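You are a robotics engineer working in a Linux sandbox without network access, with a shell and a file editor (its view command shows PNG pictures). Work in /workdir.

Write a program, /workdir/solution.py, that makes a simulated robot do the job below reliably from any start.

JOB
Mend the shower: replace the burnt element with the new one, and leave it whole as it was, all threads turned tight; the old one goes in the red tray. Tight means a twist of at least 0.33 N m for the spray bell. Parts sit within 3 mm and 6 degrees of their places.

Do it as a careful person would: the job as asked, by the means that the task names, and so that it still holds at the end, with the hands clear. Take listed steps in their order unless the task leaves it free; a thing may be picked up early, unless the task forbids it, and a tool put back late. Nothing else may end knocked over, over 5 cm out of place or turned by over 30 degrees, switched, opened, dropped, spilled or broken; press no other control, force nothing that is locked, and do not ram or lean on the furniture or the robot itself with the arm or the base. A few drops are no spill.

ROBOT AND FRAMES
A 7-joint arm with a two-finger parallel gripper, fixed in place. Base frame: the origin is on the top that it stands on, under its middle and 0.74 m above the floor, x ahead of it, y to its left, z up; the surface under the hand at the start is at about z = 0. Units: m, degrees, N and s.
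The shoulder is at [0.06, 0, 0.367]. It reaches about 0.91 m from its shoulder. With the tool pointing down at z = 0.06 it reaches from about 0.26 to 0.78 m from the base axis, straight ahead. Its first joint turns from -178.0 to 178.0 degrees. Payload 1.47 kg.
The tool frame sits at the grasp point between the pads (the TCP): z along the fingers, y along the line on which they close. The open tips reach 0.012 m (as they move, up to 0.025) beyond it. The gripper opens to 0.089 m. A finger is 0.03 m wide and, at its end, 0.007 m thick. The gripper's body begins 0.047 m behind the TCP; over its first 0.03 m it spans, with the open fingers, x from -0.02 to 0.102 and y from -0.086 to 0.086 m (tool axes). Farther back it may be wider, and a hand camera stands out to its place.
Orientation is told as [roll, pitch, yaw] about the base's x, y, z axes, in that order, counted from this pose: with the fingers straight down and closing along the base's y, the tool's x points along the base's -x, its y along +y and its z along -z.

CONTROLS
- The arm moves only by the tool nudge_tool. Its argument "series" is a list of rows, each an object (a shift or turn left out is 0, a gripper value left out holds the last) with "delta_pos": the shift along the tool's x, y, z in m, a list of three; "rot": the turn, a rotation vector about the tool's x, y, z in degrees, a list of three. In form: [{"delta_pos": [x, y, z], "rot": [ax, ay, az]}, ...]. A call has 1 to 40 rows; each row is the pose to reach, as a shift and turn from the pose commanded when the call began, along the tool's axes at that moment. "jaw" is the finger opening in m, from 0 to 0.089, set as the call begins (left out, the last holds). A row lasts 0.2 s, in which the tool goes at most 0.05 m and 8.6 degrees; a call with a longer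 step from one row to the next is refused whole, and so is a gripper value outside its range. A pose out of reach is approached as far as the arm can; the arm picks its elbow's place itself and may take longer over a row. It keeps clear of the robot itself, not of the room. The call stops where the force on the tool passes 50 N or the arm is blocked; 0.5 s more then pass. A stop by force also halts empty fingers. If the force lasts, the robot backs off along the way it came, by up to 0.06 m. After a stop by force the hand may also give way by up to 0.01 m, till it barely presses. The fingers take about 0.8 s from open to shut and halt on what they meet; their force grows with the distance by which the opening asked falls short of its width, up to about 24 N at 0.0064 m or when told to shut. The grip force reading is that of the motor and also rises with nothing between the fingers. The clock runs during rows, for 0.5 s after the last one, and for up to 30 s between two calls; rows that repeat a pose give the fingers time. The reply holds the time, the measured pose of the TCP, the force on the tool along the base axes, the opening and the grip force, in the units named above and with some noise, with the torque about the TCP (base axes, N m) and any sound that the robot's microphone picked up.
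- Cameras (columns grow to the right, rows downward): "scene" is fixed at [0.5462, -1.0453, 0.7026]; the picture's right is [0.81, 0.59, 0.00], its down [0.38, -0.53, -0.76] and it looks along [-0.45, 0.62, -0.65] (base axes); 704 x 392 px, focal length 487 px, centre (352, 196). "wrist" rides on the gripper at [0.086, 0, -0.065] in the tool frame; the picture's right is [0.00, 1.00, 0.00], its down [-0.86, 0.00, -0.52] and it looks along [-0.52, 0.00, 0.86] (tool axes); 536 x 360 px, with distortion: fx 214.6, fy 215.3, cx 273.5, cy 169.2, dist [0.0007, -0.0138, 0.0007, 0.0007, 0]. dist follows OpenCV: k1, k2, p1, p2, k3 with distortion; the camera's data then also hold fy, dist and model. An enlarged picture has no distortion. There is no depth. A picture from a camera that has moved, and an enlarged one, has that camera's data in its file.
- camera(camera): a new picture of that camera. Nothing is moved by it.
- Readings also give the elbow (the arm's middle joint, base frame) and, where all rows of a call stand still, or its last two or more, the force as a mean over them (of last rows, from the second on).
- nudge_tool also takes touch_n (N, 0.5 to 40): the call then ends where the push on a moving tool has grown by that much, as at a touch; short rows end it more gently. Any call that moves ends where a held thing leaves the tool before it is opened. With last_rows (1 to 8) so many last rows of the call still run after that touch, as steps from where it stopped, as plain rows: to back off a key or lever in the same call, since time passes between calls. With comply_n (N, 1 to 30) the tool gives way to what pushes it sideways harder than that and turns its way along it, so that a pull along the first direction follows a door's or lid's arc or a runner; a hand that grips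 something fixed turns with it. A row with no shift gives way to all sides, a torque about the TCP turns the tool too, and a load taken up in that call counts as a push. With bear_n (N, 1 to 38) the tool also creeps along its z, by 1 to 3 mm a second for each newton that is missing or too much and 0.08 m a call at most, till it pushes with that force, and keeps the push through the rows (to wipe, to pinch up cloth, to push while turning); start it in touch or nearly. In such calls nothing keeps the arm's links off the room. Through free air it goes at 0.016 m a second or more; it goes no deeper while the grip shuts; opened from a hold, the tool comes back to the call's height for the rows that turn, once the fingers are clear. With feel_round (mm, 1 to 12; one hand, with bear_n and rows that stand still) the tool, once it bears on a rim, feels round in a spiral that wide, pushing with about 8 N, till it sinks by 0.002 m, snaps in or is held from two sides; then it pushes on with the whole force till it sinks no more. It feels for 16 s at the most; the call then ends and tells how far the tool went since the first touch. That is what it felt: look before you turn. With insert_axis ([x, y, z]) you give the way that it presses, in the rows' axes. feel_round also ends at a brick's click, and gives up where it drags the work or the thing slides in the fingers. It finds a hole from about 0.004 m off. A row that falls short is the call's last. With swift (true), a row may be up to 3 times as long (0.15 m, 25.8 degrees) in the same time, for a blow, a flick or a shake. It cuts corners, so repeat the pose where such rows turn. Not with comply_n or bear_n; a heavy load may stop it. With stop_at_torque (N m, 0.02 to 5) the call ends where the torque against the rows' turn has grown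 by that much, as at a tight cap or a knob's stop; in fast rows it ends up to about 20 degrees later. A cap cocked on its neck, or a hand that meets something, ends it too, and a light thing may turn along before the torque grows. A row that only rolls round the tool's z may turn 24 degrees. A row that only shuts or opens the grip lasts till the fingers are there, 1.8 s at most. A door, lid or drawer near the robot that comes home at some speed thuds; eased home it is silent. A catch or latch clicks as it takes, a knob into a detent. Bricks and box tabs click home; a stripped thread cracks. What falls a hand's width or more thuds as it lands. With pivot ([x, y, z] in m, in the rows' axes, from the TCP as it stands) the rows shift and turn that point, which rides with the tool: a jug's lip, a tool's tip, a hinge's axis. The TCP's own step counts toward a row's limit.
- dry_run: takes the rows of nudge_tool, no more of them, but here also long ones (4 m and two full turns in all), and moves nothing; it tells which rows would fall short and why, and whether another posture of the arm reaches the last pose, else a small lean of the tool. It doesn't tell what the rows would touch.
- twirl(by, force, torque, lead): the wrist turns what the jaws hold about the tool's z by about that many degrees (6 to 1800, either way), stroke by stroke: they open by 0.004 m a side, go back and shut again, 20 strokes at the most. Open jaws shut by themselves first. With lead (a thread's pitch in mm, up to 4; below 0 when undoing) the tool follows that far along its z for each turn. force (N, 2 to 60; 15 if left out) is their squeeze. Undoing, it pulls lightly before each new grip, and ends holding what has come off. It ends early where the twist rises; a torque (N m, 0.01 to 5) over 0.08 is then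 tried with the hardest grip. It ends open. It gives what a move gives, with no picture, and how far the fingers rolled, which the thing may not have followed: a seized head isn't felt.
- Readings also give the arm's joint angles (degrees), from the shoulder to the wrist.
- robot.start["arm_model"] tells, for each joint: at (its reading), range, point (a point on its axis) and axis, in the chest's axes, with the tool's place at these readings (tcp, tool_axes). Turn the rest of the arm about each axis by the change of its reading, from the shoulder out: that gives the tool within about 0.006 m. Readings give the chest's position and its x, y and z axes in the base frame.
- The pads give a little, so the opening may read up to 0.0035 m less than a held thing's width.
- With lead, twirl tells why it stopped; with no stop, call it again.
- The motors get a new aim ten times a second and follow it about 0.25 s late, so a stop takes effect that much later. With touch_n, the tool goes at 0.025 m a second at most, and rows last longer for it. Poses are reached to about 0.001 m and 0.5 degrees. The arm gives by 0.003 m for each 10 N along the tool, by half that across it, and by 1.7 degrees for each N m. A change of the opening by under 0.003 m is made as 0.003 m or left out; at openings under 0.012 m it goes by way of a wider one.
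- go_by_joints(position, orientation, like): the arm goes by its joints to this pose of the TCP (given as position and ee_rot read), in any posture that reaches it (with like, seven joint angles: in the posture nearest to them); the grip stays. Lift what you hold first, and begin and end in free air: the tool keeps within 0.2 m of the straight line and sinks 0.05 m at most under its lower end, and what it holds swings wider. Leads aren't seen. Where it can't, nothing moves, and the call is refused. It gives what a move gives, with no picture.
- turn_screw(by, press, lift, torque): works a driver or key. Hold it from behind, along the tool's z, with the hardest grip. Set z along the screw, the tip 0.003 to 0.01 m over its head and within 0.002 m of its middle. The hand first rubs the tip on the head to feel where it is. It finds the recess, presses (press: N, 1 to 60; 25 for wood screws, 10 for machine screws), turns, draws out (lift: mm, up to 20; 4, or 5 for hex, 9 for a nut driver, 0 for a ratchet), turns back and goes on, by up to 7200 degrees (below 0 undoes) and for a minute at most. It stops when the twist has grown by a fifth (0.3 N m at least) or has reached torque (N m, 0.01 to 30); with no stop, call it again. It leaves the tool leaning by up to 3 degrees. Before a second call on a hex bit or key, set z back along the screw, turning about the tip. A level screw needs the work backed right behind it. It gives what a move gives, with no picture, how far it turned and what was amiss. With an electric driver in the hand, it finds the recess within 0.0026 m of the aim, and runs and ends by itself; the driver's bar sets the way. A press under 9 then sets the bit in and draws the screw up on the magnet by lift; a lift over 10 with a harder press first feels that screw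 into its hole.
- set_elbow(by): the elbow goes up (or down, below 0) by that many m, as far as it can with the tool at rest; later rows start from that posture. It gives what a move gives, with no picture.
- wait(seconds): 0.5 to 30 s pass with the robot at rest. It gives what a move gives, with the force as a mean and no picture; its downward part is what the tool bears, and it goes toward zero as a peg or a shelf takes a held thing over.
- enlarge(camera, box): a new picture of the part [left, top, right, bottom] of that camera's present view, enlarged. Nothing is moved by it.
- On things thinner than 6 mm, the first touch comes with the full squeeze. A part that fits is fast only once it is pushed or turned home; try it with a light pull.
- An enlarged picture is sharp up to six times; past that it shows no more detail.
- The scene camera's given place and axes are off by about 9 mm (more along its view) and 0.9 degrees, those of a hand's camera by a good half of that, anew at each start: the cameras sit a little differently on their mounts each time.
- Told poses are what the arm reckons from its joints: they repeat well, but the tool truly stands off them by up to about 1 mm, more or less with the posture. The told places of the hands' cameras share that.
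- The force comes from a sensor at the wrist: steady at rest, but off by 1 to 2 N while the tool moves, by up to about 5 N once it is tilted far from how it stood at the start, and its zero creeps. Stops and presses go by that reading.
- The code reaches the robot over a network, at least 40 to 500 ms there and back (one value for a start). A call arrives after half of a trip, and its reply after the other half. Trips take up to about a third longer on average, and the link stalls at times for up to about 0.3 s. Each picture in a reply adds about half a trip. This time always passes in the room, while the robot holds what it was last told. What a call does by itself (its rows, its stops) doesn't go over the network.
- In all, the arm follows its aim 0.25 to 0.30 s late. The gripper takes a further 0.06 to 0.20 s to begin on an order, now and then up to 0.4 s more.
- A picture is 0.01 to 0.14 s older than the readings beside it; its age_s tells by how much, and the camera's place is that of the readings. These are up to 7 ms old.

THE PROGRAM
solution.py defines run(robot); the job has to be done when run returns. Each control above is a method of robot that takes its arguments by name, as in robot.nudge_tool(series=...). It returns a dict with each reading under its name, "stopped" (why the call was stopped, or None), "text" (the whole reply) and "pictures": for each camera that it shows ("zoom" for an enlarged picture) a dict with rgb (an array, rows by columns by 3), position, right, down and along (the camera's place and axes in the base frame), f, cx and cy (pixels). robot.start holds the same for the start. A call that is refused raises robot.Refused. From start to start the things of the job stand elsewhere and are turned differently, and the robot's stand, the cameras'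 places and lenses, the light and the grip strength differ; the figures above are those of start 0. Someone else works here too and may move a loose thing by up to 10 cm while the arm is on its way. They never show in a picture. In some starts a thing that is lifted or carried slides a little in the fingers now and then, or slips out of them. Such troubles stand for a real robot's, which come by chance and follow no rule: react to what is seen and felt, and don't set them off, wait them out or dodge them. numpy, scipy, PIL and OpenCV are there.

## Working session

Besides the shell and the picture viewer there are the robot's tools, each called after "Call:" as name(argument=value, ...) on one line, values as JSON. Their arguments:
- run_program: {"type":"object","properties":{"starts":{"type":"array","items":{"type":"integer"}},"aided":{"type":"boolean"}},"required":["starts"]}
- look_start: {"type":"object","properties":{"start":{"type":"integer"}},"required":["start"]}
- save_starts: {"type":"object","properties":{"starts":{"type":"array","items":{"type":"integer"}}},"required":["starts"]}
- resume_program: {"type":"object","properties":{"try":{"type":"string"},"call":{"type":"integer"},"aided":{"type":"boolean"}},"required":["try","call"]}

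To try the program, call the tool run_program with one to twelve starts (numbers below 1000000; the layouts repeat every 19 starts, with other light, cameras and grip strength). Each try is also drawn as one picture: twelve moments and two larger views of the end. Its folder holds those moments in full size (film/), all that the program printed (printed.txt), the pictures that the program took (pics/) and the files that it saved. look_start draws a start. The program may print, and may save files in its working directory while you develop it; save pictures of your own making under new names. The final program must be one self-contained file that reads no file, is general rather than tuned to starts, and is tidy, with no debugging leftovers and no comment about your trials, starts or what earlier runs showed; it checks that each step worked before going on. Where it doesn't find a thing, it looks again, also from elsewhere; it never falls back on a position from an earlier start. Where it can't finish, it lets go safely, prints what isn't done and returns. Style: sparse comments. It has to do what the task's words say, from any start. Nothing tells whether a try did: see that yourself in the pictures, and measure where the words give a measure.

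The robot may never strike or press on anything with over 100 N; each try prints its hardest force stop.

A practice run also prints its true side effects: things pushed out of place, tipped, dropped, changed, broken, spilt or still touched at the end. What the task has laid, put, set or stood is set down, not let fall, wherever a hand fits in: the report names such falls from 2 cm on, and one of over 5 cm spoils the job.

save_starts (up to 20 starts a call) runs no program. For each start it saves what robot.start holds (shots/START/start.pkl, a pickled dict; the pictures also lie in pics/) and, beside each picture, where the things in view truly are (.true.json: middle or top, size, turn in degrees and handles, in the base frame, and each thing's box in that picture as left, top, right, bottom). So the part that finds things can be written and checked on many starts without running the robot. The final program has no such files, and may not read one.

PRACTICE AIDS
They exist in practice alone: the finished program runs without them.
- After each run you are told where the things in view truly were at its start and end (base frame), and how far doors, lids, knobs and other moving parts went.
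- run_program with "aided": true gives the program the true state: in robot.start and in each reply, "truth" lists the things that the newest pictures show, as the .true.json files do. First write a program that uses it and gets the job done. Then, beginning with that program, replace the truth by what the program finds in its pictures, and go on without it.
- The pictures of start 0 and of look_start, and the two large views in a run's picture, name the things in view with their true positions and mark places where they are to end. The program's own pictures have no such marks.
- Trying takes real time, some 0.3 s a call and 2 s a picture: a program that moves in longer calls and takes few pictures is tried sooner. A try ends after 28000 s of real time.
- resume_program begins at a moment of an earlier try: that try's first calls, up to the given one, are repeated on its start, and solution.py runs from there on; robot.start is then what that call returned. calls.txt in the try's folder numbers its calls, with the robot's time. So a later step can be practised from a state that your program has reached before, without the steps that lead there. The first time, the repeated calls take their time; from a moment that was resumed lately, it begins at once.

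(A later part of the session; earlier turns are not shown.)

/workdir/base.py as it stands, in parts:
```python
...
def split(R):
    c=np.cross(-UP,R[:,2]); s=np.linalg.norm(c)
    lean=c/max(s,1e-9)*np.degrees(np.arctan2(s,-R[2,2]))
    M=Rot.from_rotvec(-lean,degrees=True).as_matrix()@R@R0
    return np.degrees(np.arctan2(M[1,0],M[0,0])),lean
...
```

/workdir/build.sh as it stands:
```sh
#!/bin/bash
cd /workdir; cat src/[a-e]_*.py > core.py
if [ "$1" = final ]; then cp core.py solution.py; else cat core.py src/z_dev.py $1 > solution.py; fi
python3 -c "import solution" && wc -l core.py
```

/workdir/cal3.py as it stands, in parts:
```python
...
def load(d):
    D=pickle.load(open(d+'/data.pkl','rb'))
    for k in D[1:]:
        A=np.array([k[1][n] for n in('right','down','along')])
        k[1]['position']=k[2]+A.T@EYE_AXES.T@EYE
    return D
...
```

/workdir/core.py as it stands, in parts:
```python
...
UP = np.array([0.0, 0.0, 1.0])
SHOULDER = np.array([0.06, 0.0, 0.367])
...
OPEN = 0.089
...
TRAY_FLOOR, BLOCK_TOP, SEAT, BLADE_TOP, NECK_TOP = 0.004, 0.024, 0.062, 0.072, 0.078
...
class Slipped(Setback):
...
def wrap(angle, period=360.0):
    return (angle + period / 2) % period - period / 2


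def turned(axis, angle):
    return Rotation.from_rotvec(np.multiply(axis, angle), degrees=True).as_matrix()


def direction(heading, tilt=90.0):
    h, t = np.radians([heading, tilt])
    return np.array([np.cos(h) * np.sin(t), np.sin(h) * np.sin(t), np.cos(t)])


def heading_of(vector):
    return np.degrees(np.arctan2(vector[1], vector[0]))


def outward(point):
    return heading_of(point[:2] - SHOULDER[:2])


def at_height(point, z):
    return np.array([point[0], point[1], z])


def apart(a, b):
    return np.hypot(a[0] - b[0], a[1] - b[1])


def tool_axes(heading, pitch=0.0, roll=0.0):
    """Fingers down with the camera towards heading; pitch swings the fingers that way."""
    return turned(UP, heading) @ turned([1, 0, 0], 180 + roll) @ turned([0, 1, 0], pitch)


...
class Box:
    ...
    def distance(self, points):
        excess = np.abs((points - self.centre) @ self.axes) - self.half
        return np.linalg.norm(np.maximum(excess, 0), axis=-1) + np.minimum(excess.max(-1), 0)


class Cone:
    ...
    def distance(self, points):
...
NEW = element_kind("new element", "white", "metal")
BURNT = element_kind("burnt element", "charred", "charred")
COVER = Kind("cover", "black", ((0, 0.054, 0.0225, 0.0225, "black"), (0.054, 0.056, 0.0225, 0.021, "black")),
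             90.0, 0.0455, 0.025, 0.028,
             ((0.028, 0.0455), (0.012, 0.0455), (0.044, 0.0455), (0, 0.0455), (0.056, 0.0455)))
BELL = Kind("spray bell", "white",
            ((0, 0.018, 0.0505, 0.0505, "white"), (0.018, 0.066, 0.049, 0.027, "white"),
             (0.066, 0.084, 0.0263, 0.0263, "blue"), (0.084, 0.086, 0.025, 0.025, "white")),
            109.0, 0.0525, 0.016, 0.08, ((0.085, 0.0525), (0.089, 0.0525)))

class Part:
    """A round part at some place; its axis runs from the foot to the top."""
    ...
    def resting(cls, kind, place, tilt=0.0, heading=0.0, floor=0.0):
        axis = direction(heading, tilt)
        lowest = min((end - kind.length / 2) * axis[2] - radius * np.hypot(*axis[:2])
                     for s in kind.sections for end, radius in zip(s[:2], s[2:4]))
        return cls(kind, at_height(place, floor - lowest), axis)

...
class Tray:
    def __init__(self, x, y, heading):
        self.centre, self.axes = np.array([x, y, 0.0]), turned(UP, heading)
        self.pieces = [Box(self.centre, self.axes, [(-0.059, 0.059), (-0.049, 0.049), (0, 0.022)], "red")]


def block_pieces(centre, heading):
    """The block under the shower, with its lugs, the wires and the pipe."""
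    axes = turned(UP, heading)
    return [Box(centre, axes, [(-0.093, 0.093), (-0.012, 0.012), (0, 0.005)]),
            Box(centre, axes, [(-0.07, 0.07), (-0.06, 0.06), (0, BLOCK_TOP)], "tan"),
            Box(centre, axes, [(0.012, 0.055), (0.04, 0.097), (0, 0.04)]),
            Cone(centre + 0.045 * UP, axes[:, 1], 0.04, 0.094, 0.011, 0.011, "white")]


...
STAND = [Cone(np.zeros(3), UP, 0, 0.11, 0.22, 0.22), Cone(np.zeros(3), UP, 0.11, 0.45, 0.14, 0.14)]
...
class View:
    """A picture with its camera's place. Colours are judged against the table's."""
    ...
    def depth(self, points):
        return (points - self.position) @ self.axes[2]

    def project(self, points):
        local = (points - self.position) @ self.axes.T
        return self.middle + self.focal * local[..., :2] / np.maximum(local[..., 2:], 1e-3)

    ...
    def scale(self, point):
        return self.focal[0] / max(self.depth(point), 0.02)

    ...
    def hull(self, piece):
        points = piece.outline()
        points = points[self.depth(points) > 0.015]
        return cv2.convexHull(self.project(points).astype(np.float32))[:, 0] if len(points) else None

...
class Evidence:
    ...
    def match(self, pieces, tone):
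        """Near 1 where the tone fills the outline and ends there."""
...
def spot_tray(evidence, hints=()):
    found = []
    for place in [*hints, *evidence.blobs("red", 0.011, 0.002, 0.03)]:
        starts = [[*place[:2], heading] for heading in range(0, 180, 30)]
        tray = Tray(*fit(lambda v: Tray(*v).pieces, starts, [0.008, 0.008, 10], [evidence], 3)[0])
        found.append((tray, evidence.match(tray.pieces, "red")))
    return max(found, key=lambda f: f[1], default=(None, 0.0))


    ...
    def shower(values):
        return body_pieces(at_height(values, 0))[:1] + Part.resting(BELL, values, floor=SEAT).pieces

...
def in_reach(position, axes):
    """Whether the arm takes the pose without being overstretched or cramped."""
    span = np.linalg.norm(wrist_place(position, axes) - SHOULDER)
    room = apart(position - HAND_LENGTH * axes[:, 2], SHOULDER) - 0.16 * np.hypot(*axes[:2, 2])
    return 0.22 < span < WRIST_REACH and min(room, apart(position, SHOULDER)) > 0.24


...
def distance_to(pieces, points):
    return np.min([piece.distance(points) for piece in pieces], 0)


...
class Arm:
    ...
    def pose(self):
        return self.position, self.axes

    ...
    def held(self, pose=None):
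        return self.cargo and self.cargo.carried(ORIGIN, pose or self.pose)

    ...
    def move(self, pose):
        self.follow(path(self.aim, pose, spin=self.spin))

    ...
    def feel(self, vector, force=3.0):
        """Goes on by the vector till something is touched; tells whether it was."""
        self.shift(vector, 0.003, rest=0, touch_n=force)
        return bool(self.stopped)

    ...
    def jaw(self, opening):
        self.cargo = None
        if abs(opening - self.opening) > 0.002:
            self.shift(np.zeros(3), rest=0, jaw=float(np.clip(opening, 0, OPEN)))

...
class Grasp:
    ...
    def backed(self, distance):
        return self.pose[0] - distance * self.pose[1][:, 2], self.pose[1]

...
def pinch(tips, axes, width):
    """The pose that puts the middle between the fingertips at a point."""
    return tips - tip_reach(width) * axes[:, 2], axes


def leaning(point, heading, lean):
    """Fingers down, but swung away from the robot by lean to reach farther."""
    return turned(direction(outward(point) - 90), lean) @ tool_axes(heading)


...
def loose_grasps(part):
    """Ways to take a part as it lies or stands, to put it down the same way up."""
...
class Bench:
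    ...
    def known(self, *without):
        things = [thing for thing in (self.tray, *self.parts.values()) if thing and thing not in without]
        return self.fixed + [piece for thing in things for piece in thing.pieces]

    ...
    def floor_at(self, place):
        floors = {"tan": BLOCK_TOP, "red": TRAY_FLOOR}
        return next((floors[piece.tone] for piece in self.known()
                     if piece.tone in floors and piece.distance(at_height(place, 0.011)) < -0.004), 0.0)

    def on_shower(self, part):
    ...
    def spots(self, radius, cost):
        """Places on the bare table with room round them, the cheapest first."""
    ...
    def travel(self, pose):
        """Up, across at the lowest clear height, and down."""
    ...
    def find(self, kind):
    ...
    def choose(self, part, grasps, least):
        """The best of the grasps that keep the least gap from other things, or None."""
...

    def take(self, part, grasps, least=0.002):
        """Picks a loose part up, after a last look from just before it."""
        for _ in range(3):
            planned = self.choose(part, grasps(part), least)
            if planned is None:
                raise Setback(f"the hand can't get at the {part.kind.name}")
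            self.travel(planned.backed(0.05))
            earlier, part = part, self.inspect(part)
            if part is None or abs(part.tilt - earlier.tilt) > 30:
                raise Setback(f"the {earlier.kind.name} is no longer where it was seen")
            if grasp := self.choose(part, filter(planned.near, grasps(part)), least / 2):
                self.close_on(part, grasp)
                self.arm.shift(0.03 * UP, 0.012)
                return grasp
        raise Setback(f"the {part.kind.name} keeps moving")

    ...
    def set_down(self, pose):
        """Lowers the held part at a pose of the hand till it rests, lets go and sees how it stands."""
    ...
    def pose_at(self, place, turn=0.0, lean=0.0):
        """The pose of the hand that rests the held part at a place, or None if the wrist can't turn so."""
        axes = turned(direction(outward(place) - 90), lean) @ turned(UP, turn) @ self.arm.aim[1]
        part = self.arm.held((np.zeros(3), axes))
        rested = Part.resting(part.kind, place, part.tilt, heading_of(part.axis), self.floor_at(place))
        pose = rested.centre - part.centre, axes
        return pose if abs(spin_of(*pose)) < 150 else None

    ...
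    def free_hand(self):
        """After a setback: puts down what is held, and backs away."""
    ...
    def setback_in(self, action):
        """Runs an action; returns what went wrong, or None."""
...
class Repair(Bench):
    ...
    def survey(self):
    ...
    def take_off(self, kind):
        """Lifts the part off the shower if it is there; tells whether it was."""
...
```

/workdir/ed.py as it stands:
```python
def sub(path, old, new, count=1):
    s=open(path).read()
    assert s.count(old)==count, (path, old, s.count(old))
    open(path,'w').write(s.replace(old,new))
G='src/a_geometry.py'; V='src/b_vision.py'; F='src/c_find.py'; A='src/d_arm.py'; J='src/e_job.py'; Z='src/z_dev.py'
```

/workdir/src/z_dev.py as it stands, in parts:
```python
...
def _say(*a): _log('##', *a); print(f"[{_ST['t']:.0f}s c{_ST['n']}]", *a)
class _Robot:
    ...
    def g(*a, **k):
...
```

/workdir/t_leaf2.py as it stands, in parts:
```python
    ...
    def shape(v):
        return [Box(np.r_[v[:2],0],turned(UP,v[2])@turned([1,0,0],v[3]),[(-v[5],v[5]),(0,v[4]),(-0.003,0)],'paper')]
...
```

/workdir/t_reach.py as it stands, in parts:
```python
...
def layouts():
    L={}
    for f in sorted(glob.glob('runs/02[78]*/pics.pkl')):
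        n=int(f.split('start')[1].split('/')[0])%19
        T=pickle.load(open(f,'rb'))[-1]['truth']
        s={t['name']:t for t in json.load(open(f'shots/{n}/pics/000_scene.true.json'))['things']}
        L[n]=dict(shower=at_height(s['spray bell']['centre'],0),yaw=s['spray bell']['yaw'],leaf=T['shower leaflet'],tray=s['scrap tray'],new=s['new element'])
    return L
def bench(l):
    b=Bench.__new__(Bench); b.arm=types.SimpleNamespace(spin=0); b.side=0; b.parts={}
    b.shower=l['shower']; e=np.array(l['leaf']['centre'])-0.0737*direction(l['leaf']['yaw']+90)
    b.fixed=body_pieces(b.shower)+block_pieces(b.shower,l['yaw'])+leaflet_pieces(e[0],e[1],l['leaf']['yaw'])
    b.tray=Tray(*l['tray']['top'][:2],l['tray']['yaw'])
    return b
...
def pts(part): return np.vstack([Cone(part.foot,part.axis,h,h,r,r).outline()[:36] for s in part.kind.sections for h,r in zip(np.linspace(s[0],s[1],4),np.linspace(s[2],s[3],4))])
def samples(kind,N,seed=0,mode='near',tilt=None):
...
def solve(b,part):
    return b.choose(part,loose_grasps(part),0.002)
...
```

```bash
cd /workdir && python3 - <<'E'
import glob,cv2,numpy as np,json
from core import *
run='031_start2002'
fs=sorted(glob.glob(f'/workdir/runs/{run}/pics/*_zoom.png'))
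calls=[l.split() for l in open(f'/workdir/runs/{run}/calls.txt') if 'enlarge' in l]
V={}
for f,c in zip(fs,calls):
    j=json.load(open(f[:-3]+'json')); j['rgb']=cv2.imread(f)[...,::-1]
    V[int(c[0])]=View(j,j['position'],[j[k] for k in ('right','down','along')])
s=536/760
P={'red tip':{128:(324,231),129:(1183-760,368),133:(367,880-510)},'green tip':{129:(1202-760,335),133:(400,845-510)},'blue last':{129:(1232-760,318),133:(433,812-510)},
'red bend':{129:(1222-760,475),133:(405,985-510)},'green bend':{129:(1236-760,455),133:(443,960-510)},'blue bend':{129:(1258-760,443),133:(470,945-510)},'corner':{129:(1368-760,298),133:(570,820-510)}}
ax=turned(UP,-45); c=np.array([0.29,-0.488,0])
for n,o in P.items():
    r=least_squares(lambda x:np.concatenate([V[k].project(x)-np.array(p)*s for k,p in o.items()]),[0.38,-0.47,0.01])
    print(n,np.round((r.x-c)@ax*1000),np.round(np.abs(r.fun).max(),1))
print((np.array([0.405,-0.456,0.015])-c)@ax)
# other views of the wires
ims=[]
for k in (2,3,6,7,10,11):
    pass
for k,v in V.items():
    w=c+ax@[0.033,0.075,0.015]; u=v.project(w)
    if v.depth(w)>0.05 and (u>25).all() and (u<v.size-25).all() and k<129:
        h=int(0.05*v.scale(w)); im=v.rgb[...,::-1].copy()
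        for piece in block_pieces(c,-45)[2:3]: cv2.polylines(im,[np.int32(v.hull(piece))],True,(0,255,255),1)
        im=cv2.getRectSubPix(im,(2*h,2*h),tuple(map(float,u))); ims.append(cv2.resize(im,(300,300),interpolation=cv2.INTER_CUBIC))
ims=ims[:10]
while len(ims)%5: ims.append(ims[0]*0)
cv2.imwrite('v/a.png',np.vstack([np.hstack(ims[i:i+5]) for i in range(0,len(ims),5)]))
E
```

```text
red tip [25. 87. -3.] 5.5
green tip [39. 87.  2.] 0.1
blue last [49. 85.  3.] 6.0
red bend [15. 68. 15.] 0.0
green bend [31. 69. 26.] 1.0
blue bend [38. 67. 27.] 2.3
corner [67. 60.  1.] 1.0
[0.05868986 0.1039447  0.015     ]
```

View /workdir/v/a.png

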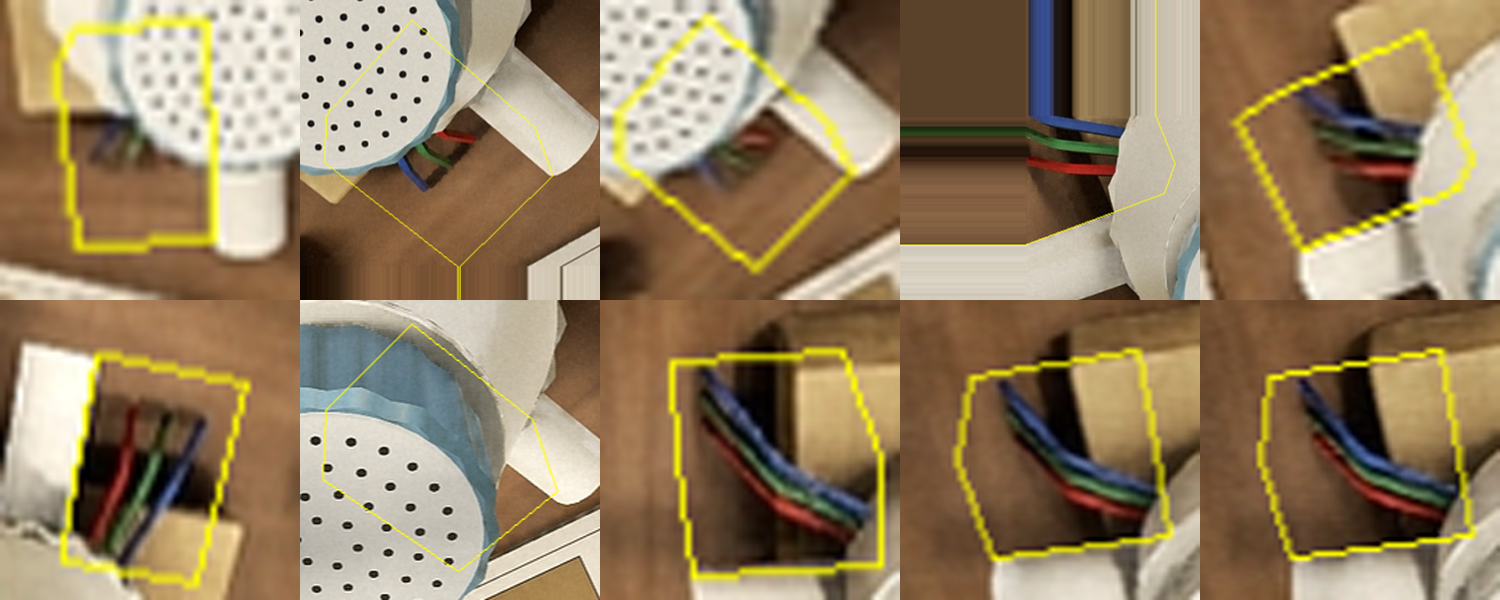

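```bash
cd /workdir && python3 - <<'E'
from ed import *
sub(G, '''            Box(centre, axes, [(0.012, 0.055), (0.04, 0.097), (0, 0.04)]),
''', '''            Box(centre, axes, [(0.012, 0.044), (0.04, 0.07), (0, 0.038)]),
            Box(centre + 0.089 * axes[:, 1], axes @ turned([1, 0, 0], 128), [(0.02, 0.053), (0, 0.036), (0, 0.003)]),
''')
E
./build.sh final; cat > t_r2.py <<'E'
from t_reach import *
import collections
def fam(part,holds,pitches,rolls,gaps,yaws):
    kind, heading = part.kind, heading_of(part.axis)
    ways = [(part.foot + part.axis * height, heading + turn+yaw, width, 0.15 * rank+abs(yaw)/10)
                for rank, (height, width) in enumerate(holds) for turn in (0, 180) for yaw in yaws]
    if kind is not BELL:
        ways += [(part.centre + direction(heading + 90) * shift, heading + turn+yaw, kind.length, 0.7 + 40 * abs(shift))
                     for shift in (-0.006, 0, 0.006) for turn in (90, 270) for yaw in yaws]
    for (point, camera, width, cost), pitch, roll, gap in itertools.product(ways, pitches, rolls, gaps):
        axes = tool_axes(camera, pitch, roll)
        lowest = 0.0035 + 0.015 * abs(axes[2, 0]) + (width + gap + 0.014) / 2 * abs(axes[2, 1])
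        depth = min(0.011, (point[2] - lowest) / -axes[2, 2])
        if depth > 0.002 and width + gap < OPEN:
            yield Grasp(pinch(point + depth * axes[:, 2], axes, width), width,
                        cost + abs(pitch) / 30 + abs(roll) / 10 + 30 * (0.02 - gap), width + gap)
P0=(0,-15,15,-30,30); R0=(0,-10,10); G0=(0.02,0.009)
for kind,mode,N in ((NEW,'near',400),(NEW,'start',400),(COVER,'near',150),(BELL,'near',120)):
    L,S=samples(kind,N,1,mode); bad=[]; t0=time.time()
    for n,p,t,h in S:
        b=bench(L[n]); part=Part.resting(kind,p,t,h)
        if not solve(b,part): bad.append((n,b,part))
    print(kind.name,mode,len(bad),'/',N,flush=True)
    H=kind.holds
    for n,b,part in bad:
        V={'p45':(H,(-45,45),R0,G0,(0,)),'p60':(H,(-60,60),R0,G0,(0,)),'r20':(H,P0,(-20,20),G0,(0,)),'yaw':(H,P0,R0,G0,(-15,15))}
        if kind is BELL: V['cone']=(((0.07,0.066),(0.058,0.077)),P0,R0,(0.01,),(0,)); V['tip']=(((0.094,0.0525),),P0,R0,G0,(0,))
        ok=[k for k,v in V.items() if b.choose(part,fam(part,*v),0.002)]
        loc=(part.centre-b.shower)@turned(UP,L[n]['yaw'])
        print('  ',f"L{n}({loc[0]*1e3:.0f},{loc[1]*1e3:.0f},h{wrap(heading_of(part.axis)-L[n]['yaw']):.0f},leaf{b.fixed[-1].distance(part.centre)*1e3:.0f},r{apart(part.centre,SHOULDER):.2f})",*ok,flush=True)
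E
timeout 570 python3 t_r2.py
```

```text
1544 core.py
new element near 3 / 400
   L8(-36,81,h-6,leaf77,r0.39)
   L12(3,101,h57,leaf30,r0.38)
   L3(-173,-2,h0,leaf167,r0.25) r20
new element start 5 / 400
   L8(263,-51,h-6,leaf285,r0.71)
   L8(369,-81,h58,leaf343,r0.82)
   L8(362,-141,h-82,leaf399,r0.84)
   L8(369,-93,h-175,leaf355,r0.83)
   L8(368,-67,h-163,leaf330,r0.82)
cover near 2 / 150
   L13(-22,143,h32,leaf34,r0.34)
   L2(-138,15,h-119,leaf236,r0.25)
spray bell near 27 / 120
   L7(103,-99,h98,leaf235,r0.67) cone
   L11(-114,44,h-66,leaf123,r0.26) cone
   L17(-33,-107,h35,leaf269,r0.47) cone
   L10(-61,-111,h80,leaf308,r0.62)
   L18(-160,-6,h-178,leaf217,r0.26)
   L9(120,148,h154,leaf60,r0.58)
   L4(-2,138,h125,leaf52,r0.42)
   L16(-111,-94,h12,leaf290,r0.47) cone
   L11(-111,111,h-171,leaf63,r0.25)
   L7(-195,-38,h153,leaf258,r0.38)
   L3(-151,-98,h143,leaf261,r0.31)
   L14(-145,-24,h171,leaf214,r0.31)
   L9(-30,143,h144,leaf58,r0.43)
   L3(-106,-75,h-27,leaf232,r0.34) cone tip
   L13(-182,-52,h140,leaf241,r0.29)
   L16(102,62,h133,leaf130,r0.57) cone
   L7(-115,-79,h-1,leaf275,r0.47) cone
   L9(145,132,h60,leaf75,r0.60) cone
   L16(99,104,h-171,leaf91,r0.56) cone
   L10(-114,31,h9,leaf177,r0.70)
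   L11(147,29,h-5,leaf164,r0.51) cone
   L10(-62,-103,h34,leaf301,r0.62)
   L2(-138,15,h-119,leaf239,r0.25)
   L12(-161,-59,h145,leaf193,r0.35)
   L5(76,160,h126,leaf57,r0.48)
   L11(-54,-135,h122,leaf303,r0.40)
   L2(-111,109,h122,leaf144,r0.25)
```

```bash
cd /workdir && python3 - <<'E'
from ed import *
sub(G, '''109.0, 0.0525, 0.016, 0.08, ((0.085, 0.0525), (0.089, 0.0525)))''',
       '''109.0, 0.0525, 0.016, 0.08, ((0.085, 0.0525), (0.089, 0.0525), (0.07, 0.065), (0.058, 0.076)))''')
sub(J, '''    def take(self, part, grasps, least=0.002):''', '''    def shoves(self, part):
        """Strokes of the shut fingers that push a part over bare table, towards more room and an easy reach."""
        obstacles = self.known(self.parts.get(part.kind)) + STAND
        outline = np.vstack([piece.outline() for piece in part.pieces])
        tips = part.centre - 0.2 * (part.centre[2] - self.floor_at(part.centre)) * UP
        for way in map(direction, range(0, 360, 30)):
            room = [distance_to(obstacles, outline + way * far).min() for far in (0, 0.015, 0.03, 0.05)]
            beyond = np.linalg.norm(self.MAP - at_height(part.centre + 0.15 * way, 0), axis=-1) < 0.04
            if min(room) < min(room[0] - 0.002, 0) or not self.bare[beyond].any():
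                continue
            cost = 20 * abs(apart(part.centre + 0.05 * way, SHOULDER) - 0.5) - 40 * min(room[-1], 0.05)
            for spin, lean, back in itertools.product(range(-135, 136, 45), (0, 20, -20, 40), range(25, 90, 10)):
                axes = leaning(tips, outward(tips) + spin, lean)
                start, _ = pinch(tips - way * back / 1000, axes, 0)
                yield Grasp((start, axes), 0, cost + abs(lean) / 80 + back / 100, 0.001, (start + 0.06 * way, axes))

    def shove(self, part):
        """Pushes a part that can't be gripped to another place, if there is a way."""
        arm = self.arm
        if stroke := self.choose(part, self.shoves(part), 0.002):
            arm.jaw(0)
            self.travel(stroke.backed(0.06))
            if not arm.feel(stroke.pose[0] - arm.position):
                arm.feel(stroke.then[0] - stroke.pose[0], 5)

    def take(self, part, grasps, least=0.002):''')
sub(J, '''            if planned is None:
''', '''            if planned is None:
                self.shove(part)
''')
E
./build.sh final; cat > t_r3.py <<'E'
from t_reach import *
for kind,mode,N in ((NEW,'near',400),(NEW,'start',400),(COVER,'near',150),(BELL,'near',120)):
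    L,S=samples(kind,N,1,mode); bad=[]; t0=time.time()
    for n,p,t,h in S:
        b=bench(L[n]); part=Part.resting(kind,p,t,h)
        if not solve(b,part): bad.append((n,b,part))
    print(kind.name,mode,len(bad),'/',N,flush=True)
    for n,b,part in bad:
        b.bare=np.ones(b.MAP.shape[:2],bool)
        loc=(part.centre-b.shower)@turned(UP,L[n]['yaw'])
        out=[f"L{n}({loc[0]*1e3:.0f},{loc[1]*1e3:.0f},h{wrap(heading_of(part.axis)-L[n]['yaw']):.0f},leaf{b.fixed[-1].distance(part.centre)*1e3:.0f},r{apart(part.centre,SHOULDER):.2f})"]
        for k in range(4):
            t0=time.time(); g=b.choose(part,b.shoves(part),0.002)
            if not g: out.append('NONE'); break
            w=g.then[0]-g.pose[0]; out.append('%.0f(%.1fs)'%(wrap(heading_of(w)-L[n]['yaw']),time.time()-t0))
            part=Part(kind,part.centre+w*0.8,part.axis)
            if solve(b,part): out.append('ok'); break
        print('  ',*out,flush=True)
E
timeout 570 python3 t_r3.py
```

```text
1570 core.py
new element near 3 / 400
   L8(-36,81,h-6,leaf77,r0.39) 30(1.8s) ok
   L12(3,101,h57,leaf30,r0.38) NONE
   L3(-173,-2,h0,leaf167,r0.25) 75(0.6s) ok
new element start 5 / 400
   L8(263,-51,h-6,leaf285,r0.71) -180(3.6s) ok
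   L8(369,-81,h58,leaf343,r0.82) -120(1.0s) -120(2.2s) ok
   L8(362,-141,h-82,leaf399,r0.84) -90(5.2s) NONE
   L8(369,-93,h-175,leaf355,r0.83) -120(1.4s) -120(2.4s) 60(3.4s) -120(2.3s)
   L8(368,-67,h-163,leaf330,r0.82) -120(0.7s) -120(1.8s) 60(3.6s) -120(2.1s)
cover near 2 / 150
   L13(-22,143,h32,leaf34,r0.34) -165(4.3s) ok
   L2(-138,15,h-119,leaf236,r0.25) -105(0.5s) ok
spray bell near 19 / 120
   L10(-61,-111,h80,leaf308,r0.62) -45(0.7s) ok
   L18(-160,-6,h-178,leaf217,r0.26) -105(1.1s) -105(1.4s) -105(2.0s) 15(3.8s) ok
   L9(120,148,h154,leaf60,r0.58) -165(1.5s) 165(1.4s) -15(0.8s) 165(1.3s)
   L4(-2,138,h125,leaf52,r0.42) 165(1.8s) -15(0.6s) 165(1.8s) -15(0.5s)
   L16(-111,-94,h12,leaf290,r0.47) -90(1.1s) ok
   L11(-111,111,h-171,leaf63,r0.25) NONE
   L7(-195,-38,h153,leaf258,r0.38) -75(0.7s) ok
   L3(-151,-98,h143,leaf261,r0.31) -105(2.0s) 15(2.9s) -75(1.8s) ok
   L14(-145,-24,h171,leaf214,r0.31) -135(1.9s) -105(1.6s) -105(2.9s) ok
   L9(-30,143,h144,leaf58,r0.43) -165(0.9s) 15(0.5s) -165(0.9s) 15(0.6s)
   L13(-182,-52,h140,leaf241,r0.29) -105(1.6s) -135(3.4s) -15(3.3s) ok
   L16(99,104,h-171,leaf91,r0.56) 150(1.1s) 0(1.3s) ok
   L10(-114,31,h9,leaf177,r0.70) -135(1.3s) ok
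   L10(-62,-103,h34,leaf301,r0.62) -75(0.9s) ok
   L2(-138,15,h-119,leaf239,r0.25) -105(0.6s) -105(0.8s) ok
   L12(-161,-59,h145,leaf193,r0.35) -105(0.6s) ok
   L5(76,160,h126,leaf57,r0.48) -15(3.0s) -165(5.5s) ok
   L11(-54,-135,h122,leaf303,r0.40) -45(1.2s) ok
   L2(-111,109,h122,leaf144,r0.25) 75(0.9s) 75(2.4s) -165(4.3s) NONE
```

```bash
cd /workdir && python3 - <<'E'
from t_reach import *
L=layouts(); b=bench(L[7]); part=Part.resting(NEW,[0.405,-0.456],NEW.lying_tilt,88)
for h in (88,268):
    part=Part.resting(NEW,[0.405,-0.456],NEW.lying_tilt,h); g=solve(b,part); print(h,g and (g.width,g.opening,g.cost))
E
cat > hook_shove.py <<'E'

def _lay(s, kind, pitch):
    arm = s.arm
    s.take_off(kind)
    place = s.spots(0.09, lambda p: apart(p, s.shower))[0]
    pose = s.pose_at(place, wrap(outward(place) + 90 - arm.heading)); part = arm.held(pose)
    s.travel((pose[0] + 0.02 * UP, pose[1]))
    arm.move((arm.aim[0] + (0.035 * UP if kind is BELL else 0) * 1, pose[1] @ turned([0, 1, 0], pitch)))
    arm.jaw(0.085); arm.shift(np.zeros(3), rest=3); arm.move((pose[0] + 0.09 * UP, pose[1]))
    s.parts[kind] = part
def _push(s, kind, times):
    for _ in range(times):
        a = s.find(kind); g = s.choose(a, s.shoves(a), 0.002)
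        s.shove(a); f = s.arm.stopped; s.free_hand(); b = s.find(kind)
        print('shove', kind.name, 't%.0f' % a.tilt, g and 'way %.0f' % heading_of(g.then[0] - g.pose[0]), 'went %.0f mm at %.0f, turn %.0f' % (apart(a.centre, b.centre) * 1000, heading_of(b.centre - a.centre), wrap(heading_of(b.axis) - heading_of(a.axis))), 'STOP' if f else '')
def run(robot):
    s = Repair(_Robot(robot))
    try:
        s.survey(); _push(s, NEW, 2)
        _lay(s, BELL, -75); _push(s, BELL, 2)
        for w in (0.065, 0.076):
            a = s.find(BELL)
            if a.tilt < 30: break
            r = s.setback_in(lambda: s.take(a, lambda p: [g for g in loose_grasps(p) if g.width == w]))
            o = s.arm.opening
            if r: s.free_hand(); b = s.find(BELL)
            else: b = s.set_down((s.arm.aim[0] - 0.03 * UP, s.arm.aim[1]))
            print('cone', w, o, r, 'moved %.0f t%.0f' % (apart(a.centre, b.centre) * 1000, b.tilt))
        _lay(s, COVER, -65); _push(s, COVER, 2)
    except Exception as e: print(_tb.format_exc()[-500:])
    open('log.txt', 'w').write('\n'.join(_LOG)); _pickle.dump(_PICS, open('pics.pkl', 'wb'))
E
./build.sh hook_shove.py
```

```text
88 (0.048, 0.068, 1.44)
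268 (0.048, 0.068, 1.44)
1570 core.py
```

Call:
run_program(starts=[7,8,10,12], aided=true)

```text
start 7: the program ran to its end; ended at 158 s after 79 calls; force stops 0; side effects: none; picture: runs/032_start7/film.png
truly, at the start (base frame, m): new element middle [0.419, -0.535, 0.015], turned 103.0 degrees; spray bell middle [0.29, -0.488, 0.105], turned -45.0 degrees; scrap tray top [0.594, -0.615, 0.004], turned -52.0 degrees
truly, at the end (base frame, m): heating chamber cover middle [0.29, -0.488, 0.09], turned -45.0 degrees; new element middle [0.444, -0.515, 0.015], turned -39.0 degrees; spray bell middle [0.046, -0.542, 0.043], turned -81.0 degrees; scrap tray top [0.594, -0.615, 0.004], turned -52.0 degrees
shove new element t96 way 90 went 54 mm at 88, turn -21 
shove new element t96 way -60 went 43 mm at -56, turn -34 
om_matrix(axes.T @ turn).as_rotvec(degrees=True))
    ~~~~~~~~~~^^^^^^^^^^^^^^^^^^^^^^^^^^^^^^^^^^^^^^^^^^^^^^^^^^^^^^^^^^^^^^^^^^^^^^^^^^^^^^^^^^^^^^^^^^
                for position, turn in poses[first:first + 30]])
                ^^^^^^^^^^^^^^^^^^^^^^^^^^^^^^^^^^^^^^^^^^^^^^^
  File "solution.py", line 1634, in _nudge2
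    _nudge(s, *a, **k)
    ~~~~~~^^^^^^^^^^^^
  File "solution.py", line 742, in nudge
    raise Slipped(part)
<run_path>.Slipped: the spray bell slipped out of the fingers

start 8: the program ran to its end; ended at 307 s after 152 calls; force stops 0; side effects: none; picture: runs/032_start8/film.png
truly, at the start (base frame, m): new element middle [0.731, -0.331, 0.015], turned -2.0 degrees; spray bell middle [0.45, -0.24, 0.105], turned 0.0 degrees; scrap tray top [0.723, -0.224, 0.004], turned -18.0 degrees; shower leaflet middle [0.542, 0.033, 0.133], turned 16.0 degrees
truly, at the end (base frame, m): heating chamber cover middle [0.399, -0.374, 0.028], turned 108.0 degrees; new element middle [0.684, -0.398, 0.015], turned -54.0 degrees; spray bell middle [0.268, -0.478, 0.043], turned -8.0 degrees; burnt element middle [0.45, -0.24, 0.086], turned 0.0 degrees; scrap tray top [0.723, -0.224, 0.004], turned -18.0 degrees; red tray middle [0.723, -0.224, 0.011], turned -18.0 degrees; shower leaflet middle [0.542, 0.033, 0.133], turned 16.0 degrees
shove new element t96 way -150 went 29 mm at -114, turn 26 
shove new element t96 way -150 went 52 mm at -131, turn 10 
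shove spray bell t0 way 120 went 51 mm at 119, turn 0 STOP
shove spray bell t0 way 120 went 52 mm at 117, turn 0 
shove cover t180 way 120 went 55 mm at 125, turn 0 
shove cover t180 way 180 went 44 mm at -178, turn 0

start 10: the program ran to its end; ended at 345 s after 143 calls; force stops 0; side effects: none; picture: runs/032_start10/film.png
truly, at the start (base frame, m): new element middle [0.526, 0.347, 0.015], turned 17.0 degrees; spray bell middle [0.573, 0.276, 0.105], turned -135.0 degrees; scrap tray top [0.401, 0.106, 0.004], turned 164.0 degrees
truly, at the end (base frame, m): heating chamber cover middle [0.249, 0.275, 0.023], turned 57.0 degrees; new element middle [0.526, 0.347, 0.015], turned 17.0 degrees; spray bell middle [0.351, 0.408, 0.039], turned 141.0 degrees; burnt element middle [0.573, 0.276, 0.086], turned -135.0 degrees; scrap tray top [0.401, 0.106, 0.004], turned 164.0 degrees; red tray middle [0.401, 0.106, 0.011], turned 164.0 degrees
shove new element t96 None went 0 mm at 169, turn 0 
shove new element t96 None went 1 mm at 105, turn 2 
shove spray bell t109 way 30 went 50 mm at 58, turn 30 
shove spray bell t109 way 150 went 25 mm at 154, turn 0 
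cone 0.065 0.0616 None moved 11 t109
cone 0.076 0.0747 None moved 1 t109
on.from_matrix(axes.T @ turn).as_rotvec(degrees=True))
    ~~~~~~~~~~^^^^^^^^^^^^^^^^^^^^^^^^^^^^^^^^^^^^^^^^^^^^^^^^^^^^^^^^^^^^^^^^^^^^^^^^^^^^^^^^^^^^^^^^^^
                for position, turn in poses[first:first + 30]])
                ^^^^^^^^^^^^^^^^^^^^^^^^^^^^^^^^^^^^^^^^^^^^^^^
  File "solution.py", line 1634, in _nudge2
    _nudge(s, *a, **k)
    ~~~~~~^^^^^^^^^^^^
  File "solution.py", line 742, in nudge
    raise Slipped(part)
<run_path>.Slipped: the cover slipped out of the fingers

start 12: the program ran to its end; ended at 317 s after 154 calls; force stops 0; side effects: none; picture: runs/032_start12/film.png
truly, at the start (base frame, m): new element middle [0.084, -0.481, 0.015], turned -85.0 degrees; spray bell middle [0.149, -0.417, 0.105], turned -45.0 degrees; scrap tray top [0.304, -0.66, 0.004], turned -71.0 degrees; shower leaflet middle [0.33, -0.315, 0.133], turned -46.0 degrees
truly, at the end (base frame, m): heating chamber cover middle [-0.331, -0.31, 0.028], turned 112.0 degrees; new element middle [0.044, -0.516, 0.015], turned -92.0 degrees; spray bell middle [-0.22, -0.407, 0.043], turned -91.0 degrees; burnt element middle [0.149, -0.417, 0.086], turned -45.0 degrees; scrap tray top [0.304, -0.66, 0.004], turned -71.0 degrees
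shove new element t96 way 150 went 46 mm at 154, turn -12 
shove new element t96 way -90 went 54 mm at -89, turn 4 
shove spray bell t0 way 180 went 25 mm at 170, turn 0 STOP
shove spray bell t0 way -60 went 39 mm at -58, turn 0 
shove cover t180 way 150 went 51 mm at 141, turn 0 
shove cover t180 way -60 went 52 mm at -61, turn 0
```

```bash
cd /workdir && for r in 8 12; do grep -A9 ">> shove <spray" runs/032_start$r/log.txt | grep -v "~ aim" | cut -c1-210 | head -9; done; python3 - <<'E'
from t_reach import *
L=layouts()
for n in sorted(L):
    b=bench(L[n]); b.bare=np.ones(b.MAP.shape[:2],bool); e=L[n]['new']
    out=[]
    for h in (e['yaw'],):
        part=Part.resting(NEW,e['centre'],NEW.lying_tilt,h); g=b.choose(part,b.shoves(part),0.002)
        out.append(g and round(heading_of(g.then[0]-g.pose[0])))
    print(n,out,end='; ')
E
grep "<< find <new\|<< fit_part (<new" runs/032_start10/log.txt | head -4
```

```text
>> shove <spray bell [ 315.9 -570.7   43. ] t0 h-0>
>> shoves <spray bell [ 315.9 -570.7   43. ] t0 h-0>
<< shoves .
88 181.4 nud 1 {'jaw': 0.0} [0.4001, -0.4601, 0.173] [-0.2, 0.1, 126.4] F [-0.33, -0.25, -0.12] T 0.02 o 0.0 q [-56, 29, 2, 102, -1, 47, 1] 
89 184.1 nud 10  [0.3486, -0.6267, 0.1184] [0.2, -0.1, 114.2] F [-0.6, -0.2, -0.1] T 0.03 o 0.0 q [-64, 59, -2, 60, 2, 59, 0] 
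90 188.7 nud 20 {'touch_n': 3.0} [0.3483, -0.6271, 0.0585] [0.2, -0.1, 114.2] F [-0.4, -0.2, 0.0] T 0.01 o 0.0 q [-64, 66, -2, 58, 2, 55, 0] 
91 193.7 nud 21 {'touch_n': 5} [0.3196, -0.5777, 0.0597] [0.2, -0.1, 114.2] F [-0.3, -0.2, 0.2] T 0.01 o 0.0 q [-65, 53, 0, 83, 0, 43, 0] S 21: touch; the commanded pose now lies on the row's line, as far along
--
>> shove <spray bell [ 290.2 -524.4   43. ] t0 h-0>
>> shove <spray bell [-213.3 -379.    43. ] t0 h-0>
>> shoves <spray bell [-213.3 -379.    43. ] t0 h-0>
<< shoves .
88 192.7 nud 1 {'jaw': 0.0} [-0.1205, -0.4203, 0.1728] [-0.1, -0.3, 66.7] F [0.17, -0.2, 0.07] T -0.01 o 0.0 q [-67, 17, -46, 129, 19, 40, -14] 
89 194.5 nud 6  [-0.1379, -0.3789, 0.1185] [-0.2, -0.1, 54.3] F [0.1, -0.2, 0.2] T -0.01 o 0.0 q [-72, 21, -43, 136, 29, 30, -13] 
90 199.1 nud 20 {'touch_n': 3.0} [-0.139, -0.3795, 0.0589] [-0.2, -0.1, 54.2] F [0.1, -0.3, 0.2] T -0.01 o 0.0 q [-81, 31, -31, 133, 42, 24, -22] 
91 203.1 nud 21 {'touch_n': 5} [-0.1818, -0.3793, 0.0592] [-0.2, -0.1, 54.2] F [0.0, -0.5, 0.3] T -0.02 o 0.0 q [-86, 34, -32, 129, 41, 27, -26] S 17: touch; the commanded pose now lies on the row's line, as fa
--
>> shove <spray bell [-239.  -375.3   43. ] t0 h-0>
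0 [150]; 1 [90]; 2 [180]; 3 [60]; 4 [120]; 5 [60]; 6 [30]; 7 [90]; 8 [180]; 9 [150]; 10 [-150]; 11 [30]; 12 [150]; 13 [90]; 14 [-150]; 15 [30]; 16 [120]; 17 [120]; 18 [120]; << fit_part (<new element [515.  342.2  24. ] t180 h0>,0.5111)
<< fit_part (<new element [527.8 347.9  14.9] t96 h18>,0.7287)
<< fit_part (<new element [525.9 348.   14.9] t96 h21>,0.7713)
<< fit_part (<new element [521.7 331.3  24. ] t180 h0>,0.4141)
```

View /workdir/runs/032_start10/film.png

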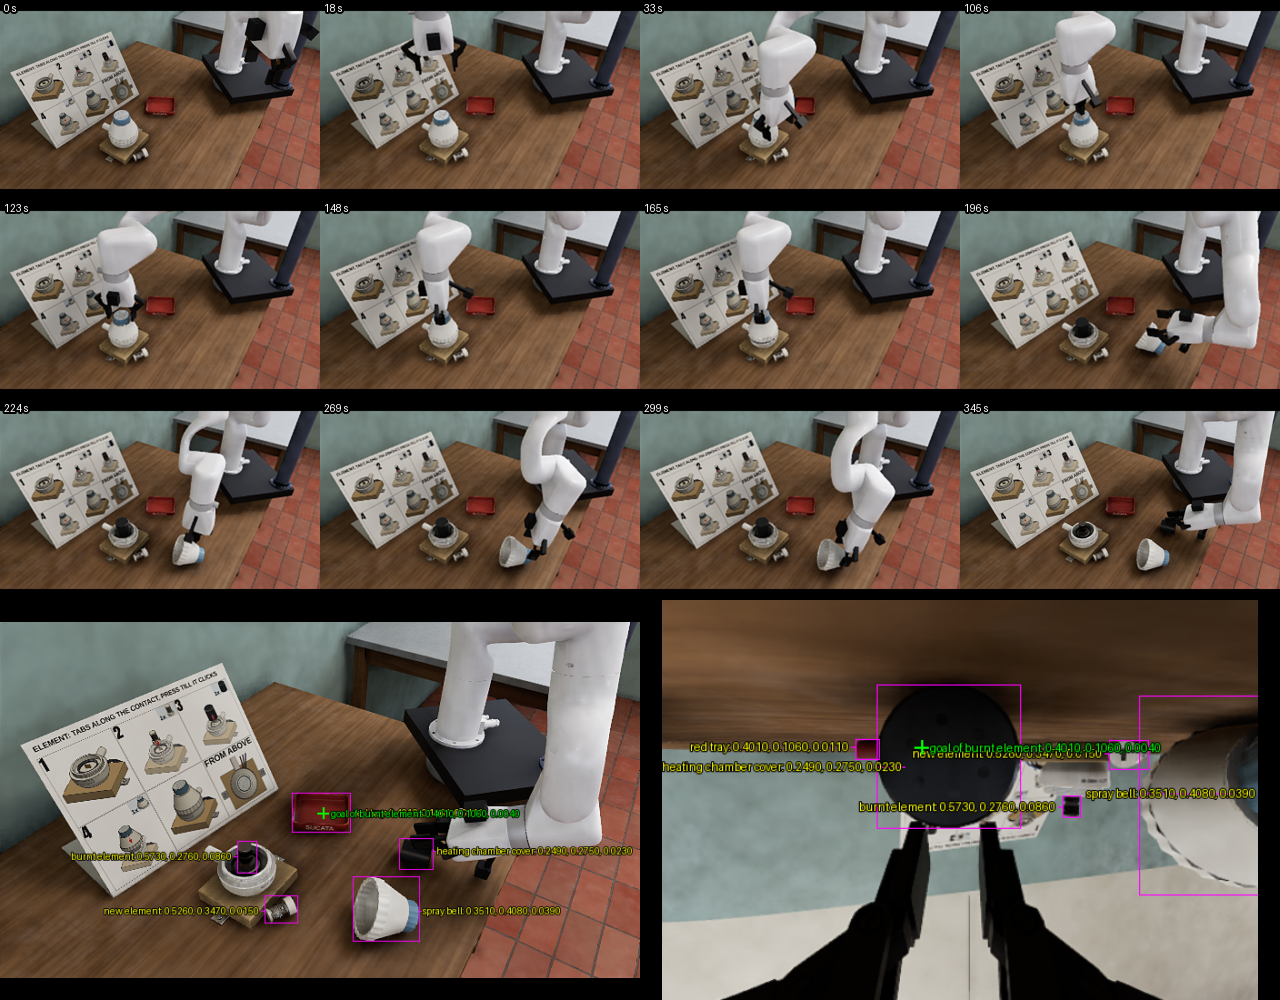

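```bash
cd /workdir && python3 - <<'E'
from ed import *
sub(G, '(0.07, 0.065)', '(0.07, 0.063)')
sub(G, '''        self.centre, self.axes = np.array([x, y, 0.0]), turned(UP, heading)
        self.pieces = [Box(self.centre, self.axes, [(-0.059, 0.059), (-0.049, 0.049), (0, 0.022)], "red")]
''', '''        self.centre, self.axes = np.array([x, y, 0.0]), turned(UP, heading)
        self.whole = [Box(self.centre, self.axes, [(-0.059, 0.059), (-0.049, 0.049), (0, 0.022)], "red")]

    @functools.cached_property
    def pieces(self):
        floor = [(-0.056, 0.056), (-0.046, 0.046), (0, TRAY_FLOOR)]
        walls = [[(side * 0.054, side * 0.059), (-0.049, 0.049), (0, 0.022)] for side in (-1, 1)]
        walls += [[(-0.059, 0.059), (side * 0.044, side * 0.049), (0, 0.022)] for side in (-1, 1)]
        return [Box(self.centre, self.axes, spans, "red") for spans in (floor, *walls)]
''')
sub(F, 'Tray(*v).pieces', 'Tray(*v).whole')
sub(F, 'evidence.match(tray.pieces, "red")', 'evidence.match(tray.whole, "red")')
sub(J, '''        floors = {"tan": BLOCK_TOP, "red": TRAY_FLOOR}
        return next((floors[piece.tone] for piece in self.known()
                     if piece.tone in floors and piece.distance(at_height(place, 0.011)) < -0.004), 0.0)
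''', '''        floors = {"tan": BLOCK_TOP, "red": TRAY_FLOOR}
        return next((floors[piece.tone] for piece in self.fixed + (self.tray.whole if self.tray else [])
                     if piece.tone in floors and piece.distance(at_height(place, 0.011)) < -0.004), 0.0)
''')
sub(J, '''        lowest = 0.0035 + 0.015 * abs''', '''        lowest = floor + 0.0035 + 0.015 * abs''')
sub(J, '''    kind, heading = part.kind, heading_of(part.axis)
    if 30 < part.tilt < 150:''', '''    kind, heading = part.kind, heading_of(part.axis)
    floor = min(piece.outline()[:, 2].min() for piece in part.pieces)
    if 30 < part.tilt < 150:''')
E
cat > hook_tray.py <<'E'

_DONE = []
_set_down = Repair.set_down
def _sd(s, pose):
    arm = s.arm; kind = arm.cargo.kind
    if kind is NEW and not _DONE and arm.held().tilt > 30:
        _DONE.append(1)
        rng = np.random.default_rng(int(abs(s.shower[0]) * 1e6))
        for lean in (0, 15, 30):
            for turn in (0, 60, -60, 120, -120, 180):
                pose = s.pose_at(s.tray.centre + 0.028 * s.tray.axes[:, 0] * rng.choice([-1, 1]), turn, lean)
                if pose and in_reach(pose[0] + 0.05 * UP, pose[1]): break
            else: continue
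            break
        s.travel((pose[0] + 0.04 * UP, pose[1])); part = arm.held()
        _say('HOOK drops into the tray'); arm.jaw(0.06); arm.shift(np.zeros(3), rest=3)
        raise Slipped(part)
    return _set_down(s, pose)
Repair.set_down = _sd
E
./build.sh hook_tray.py; python3 - <<'E'
from t_reach import *
L=layouts(); rng=np.random.default_rng(0)
for kind in (NEW,COVER):
    n=ok=sh=0
    while n<60:
        l=L[int(rng.integers(19))]; b=bench(l); b.bare=np.ones(b.MAP.shape[:2],bool)
        b.parts[BURNT]=Part.resting(BURNT,b.tray.centre,floor=0.004)
        p=b.tray.centre+b.tray.axes@[rng.uniform(-.05,.05),rng.uniform(-.04,.04),0]
        part=Part.resting(kind,p,kind.lying_tilt,rng.uniform(0,360),0.004)
        if distance_to(b.tray.pieces[1:],pts(part)).min()<0: continue
        if distance_to(b.parts[BURNT].pieces,pts(part)).min()<0:
            if kind is NEW: continue
            del b.parts[BURNT]
        n+=1
        if solve(b,part): ok+=1
        elif b.choose(part,b.shoves(part),0.002): sh+=1
    print(kind.name,n,ok,sh)
E
```

```text
1578 core.py
new element 60 11 14
cover 60 53 6
```

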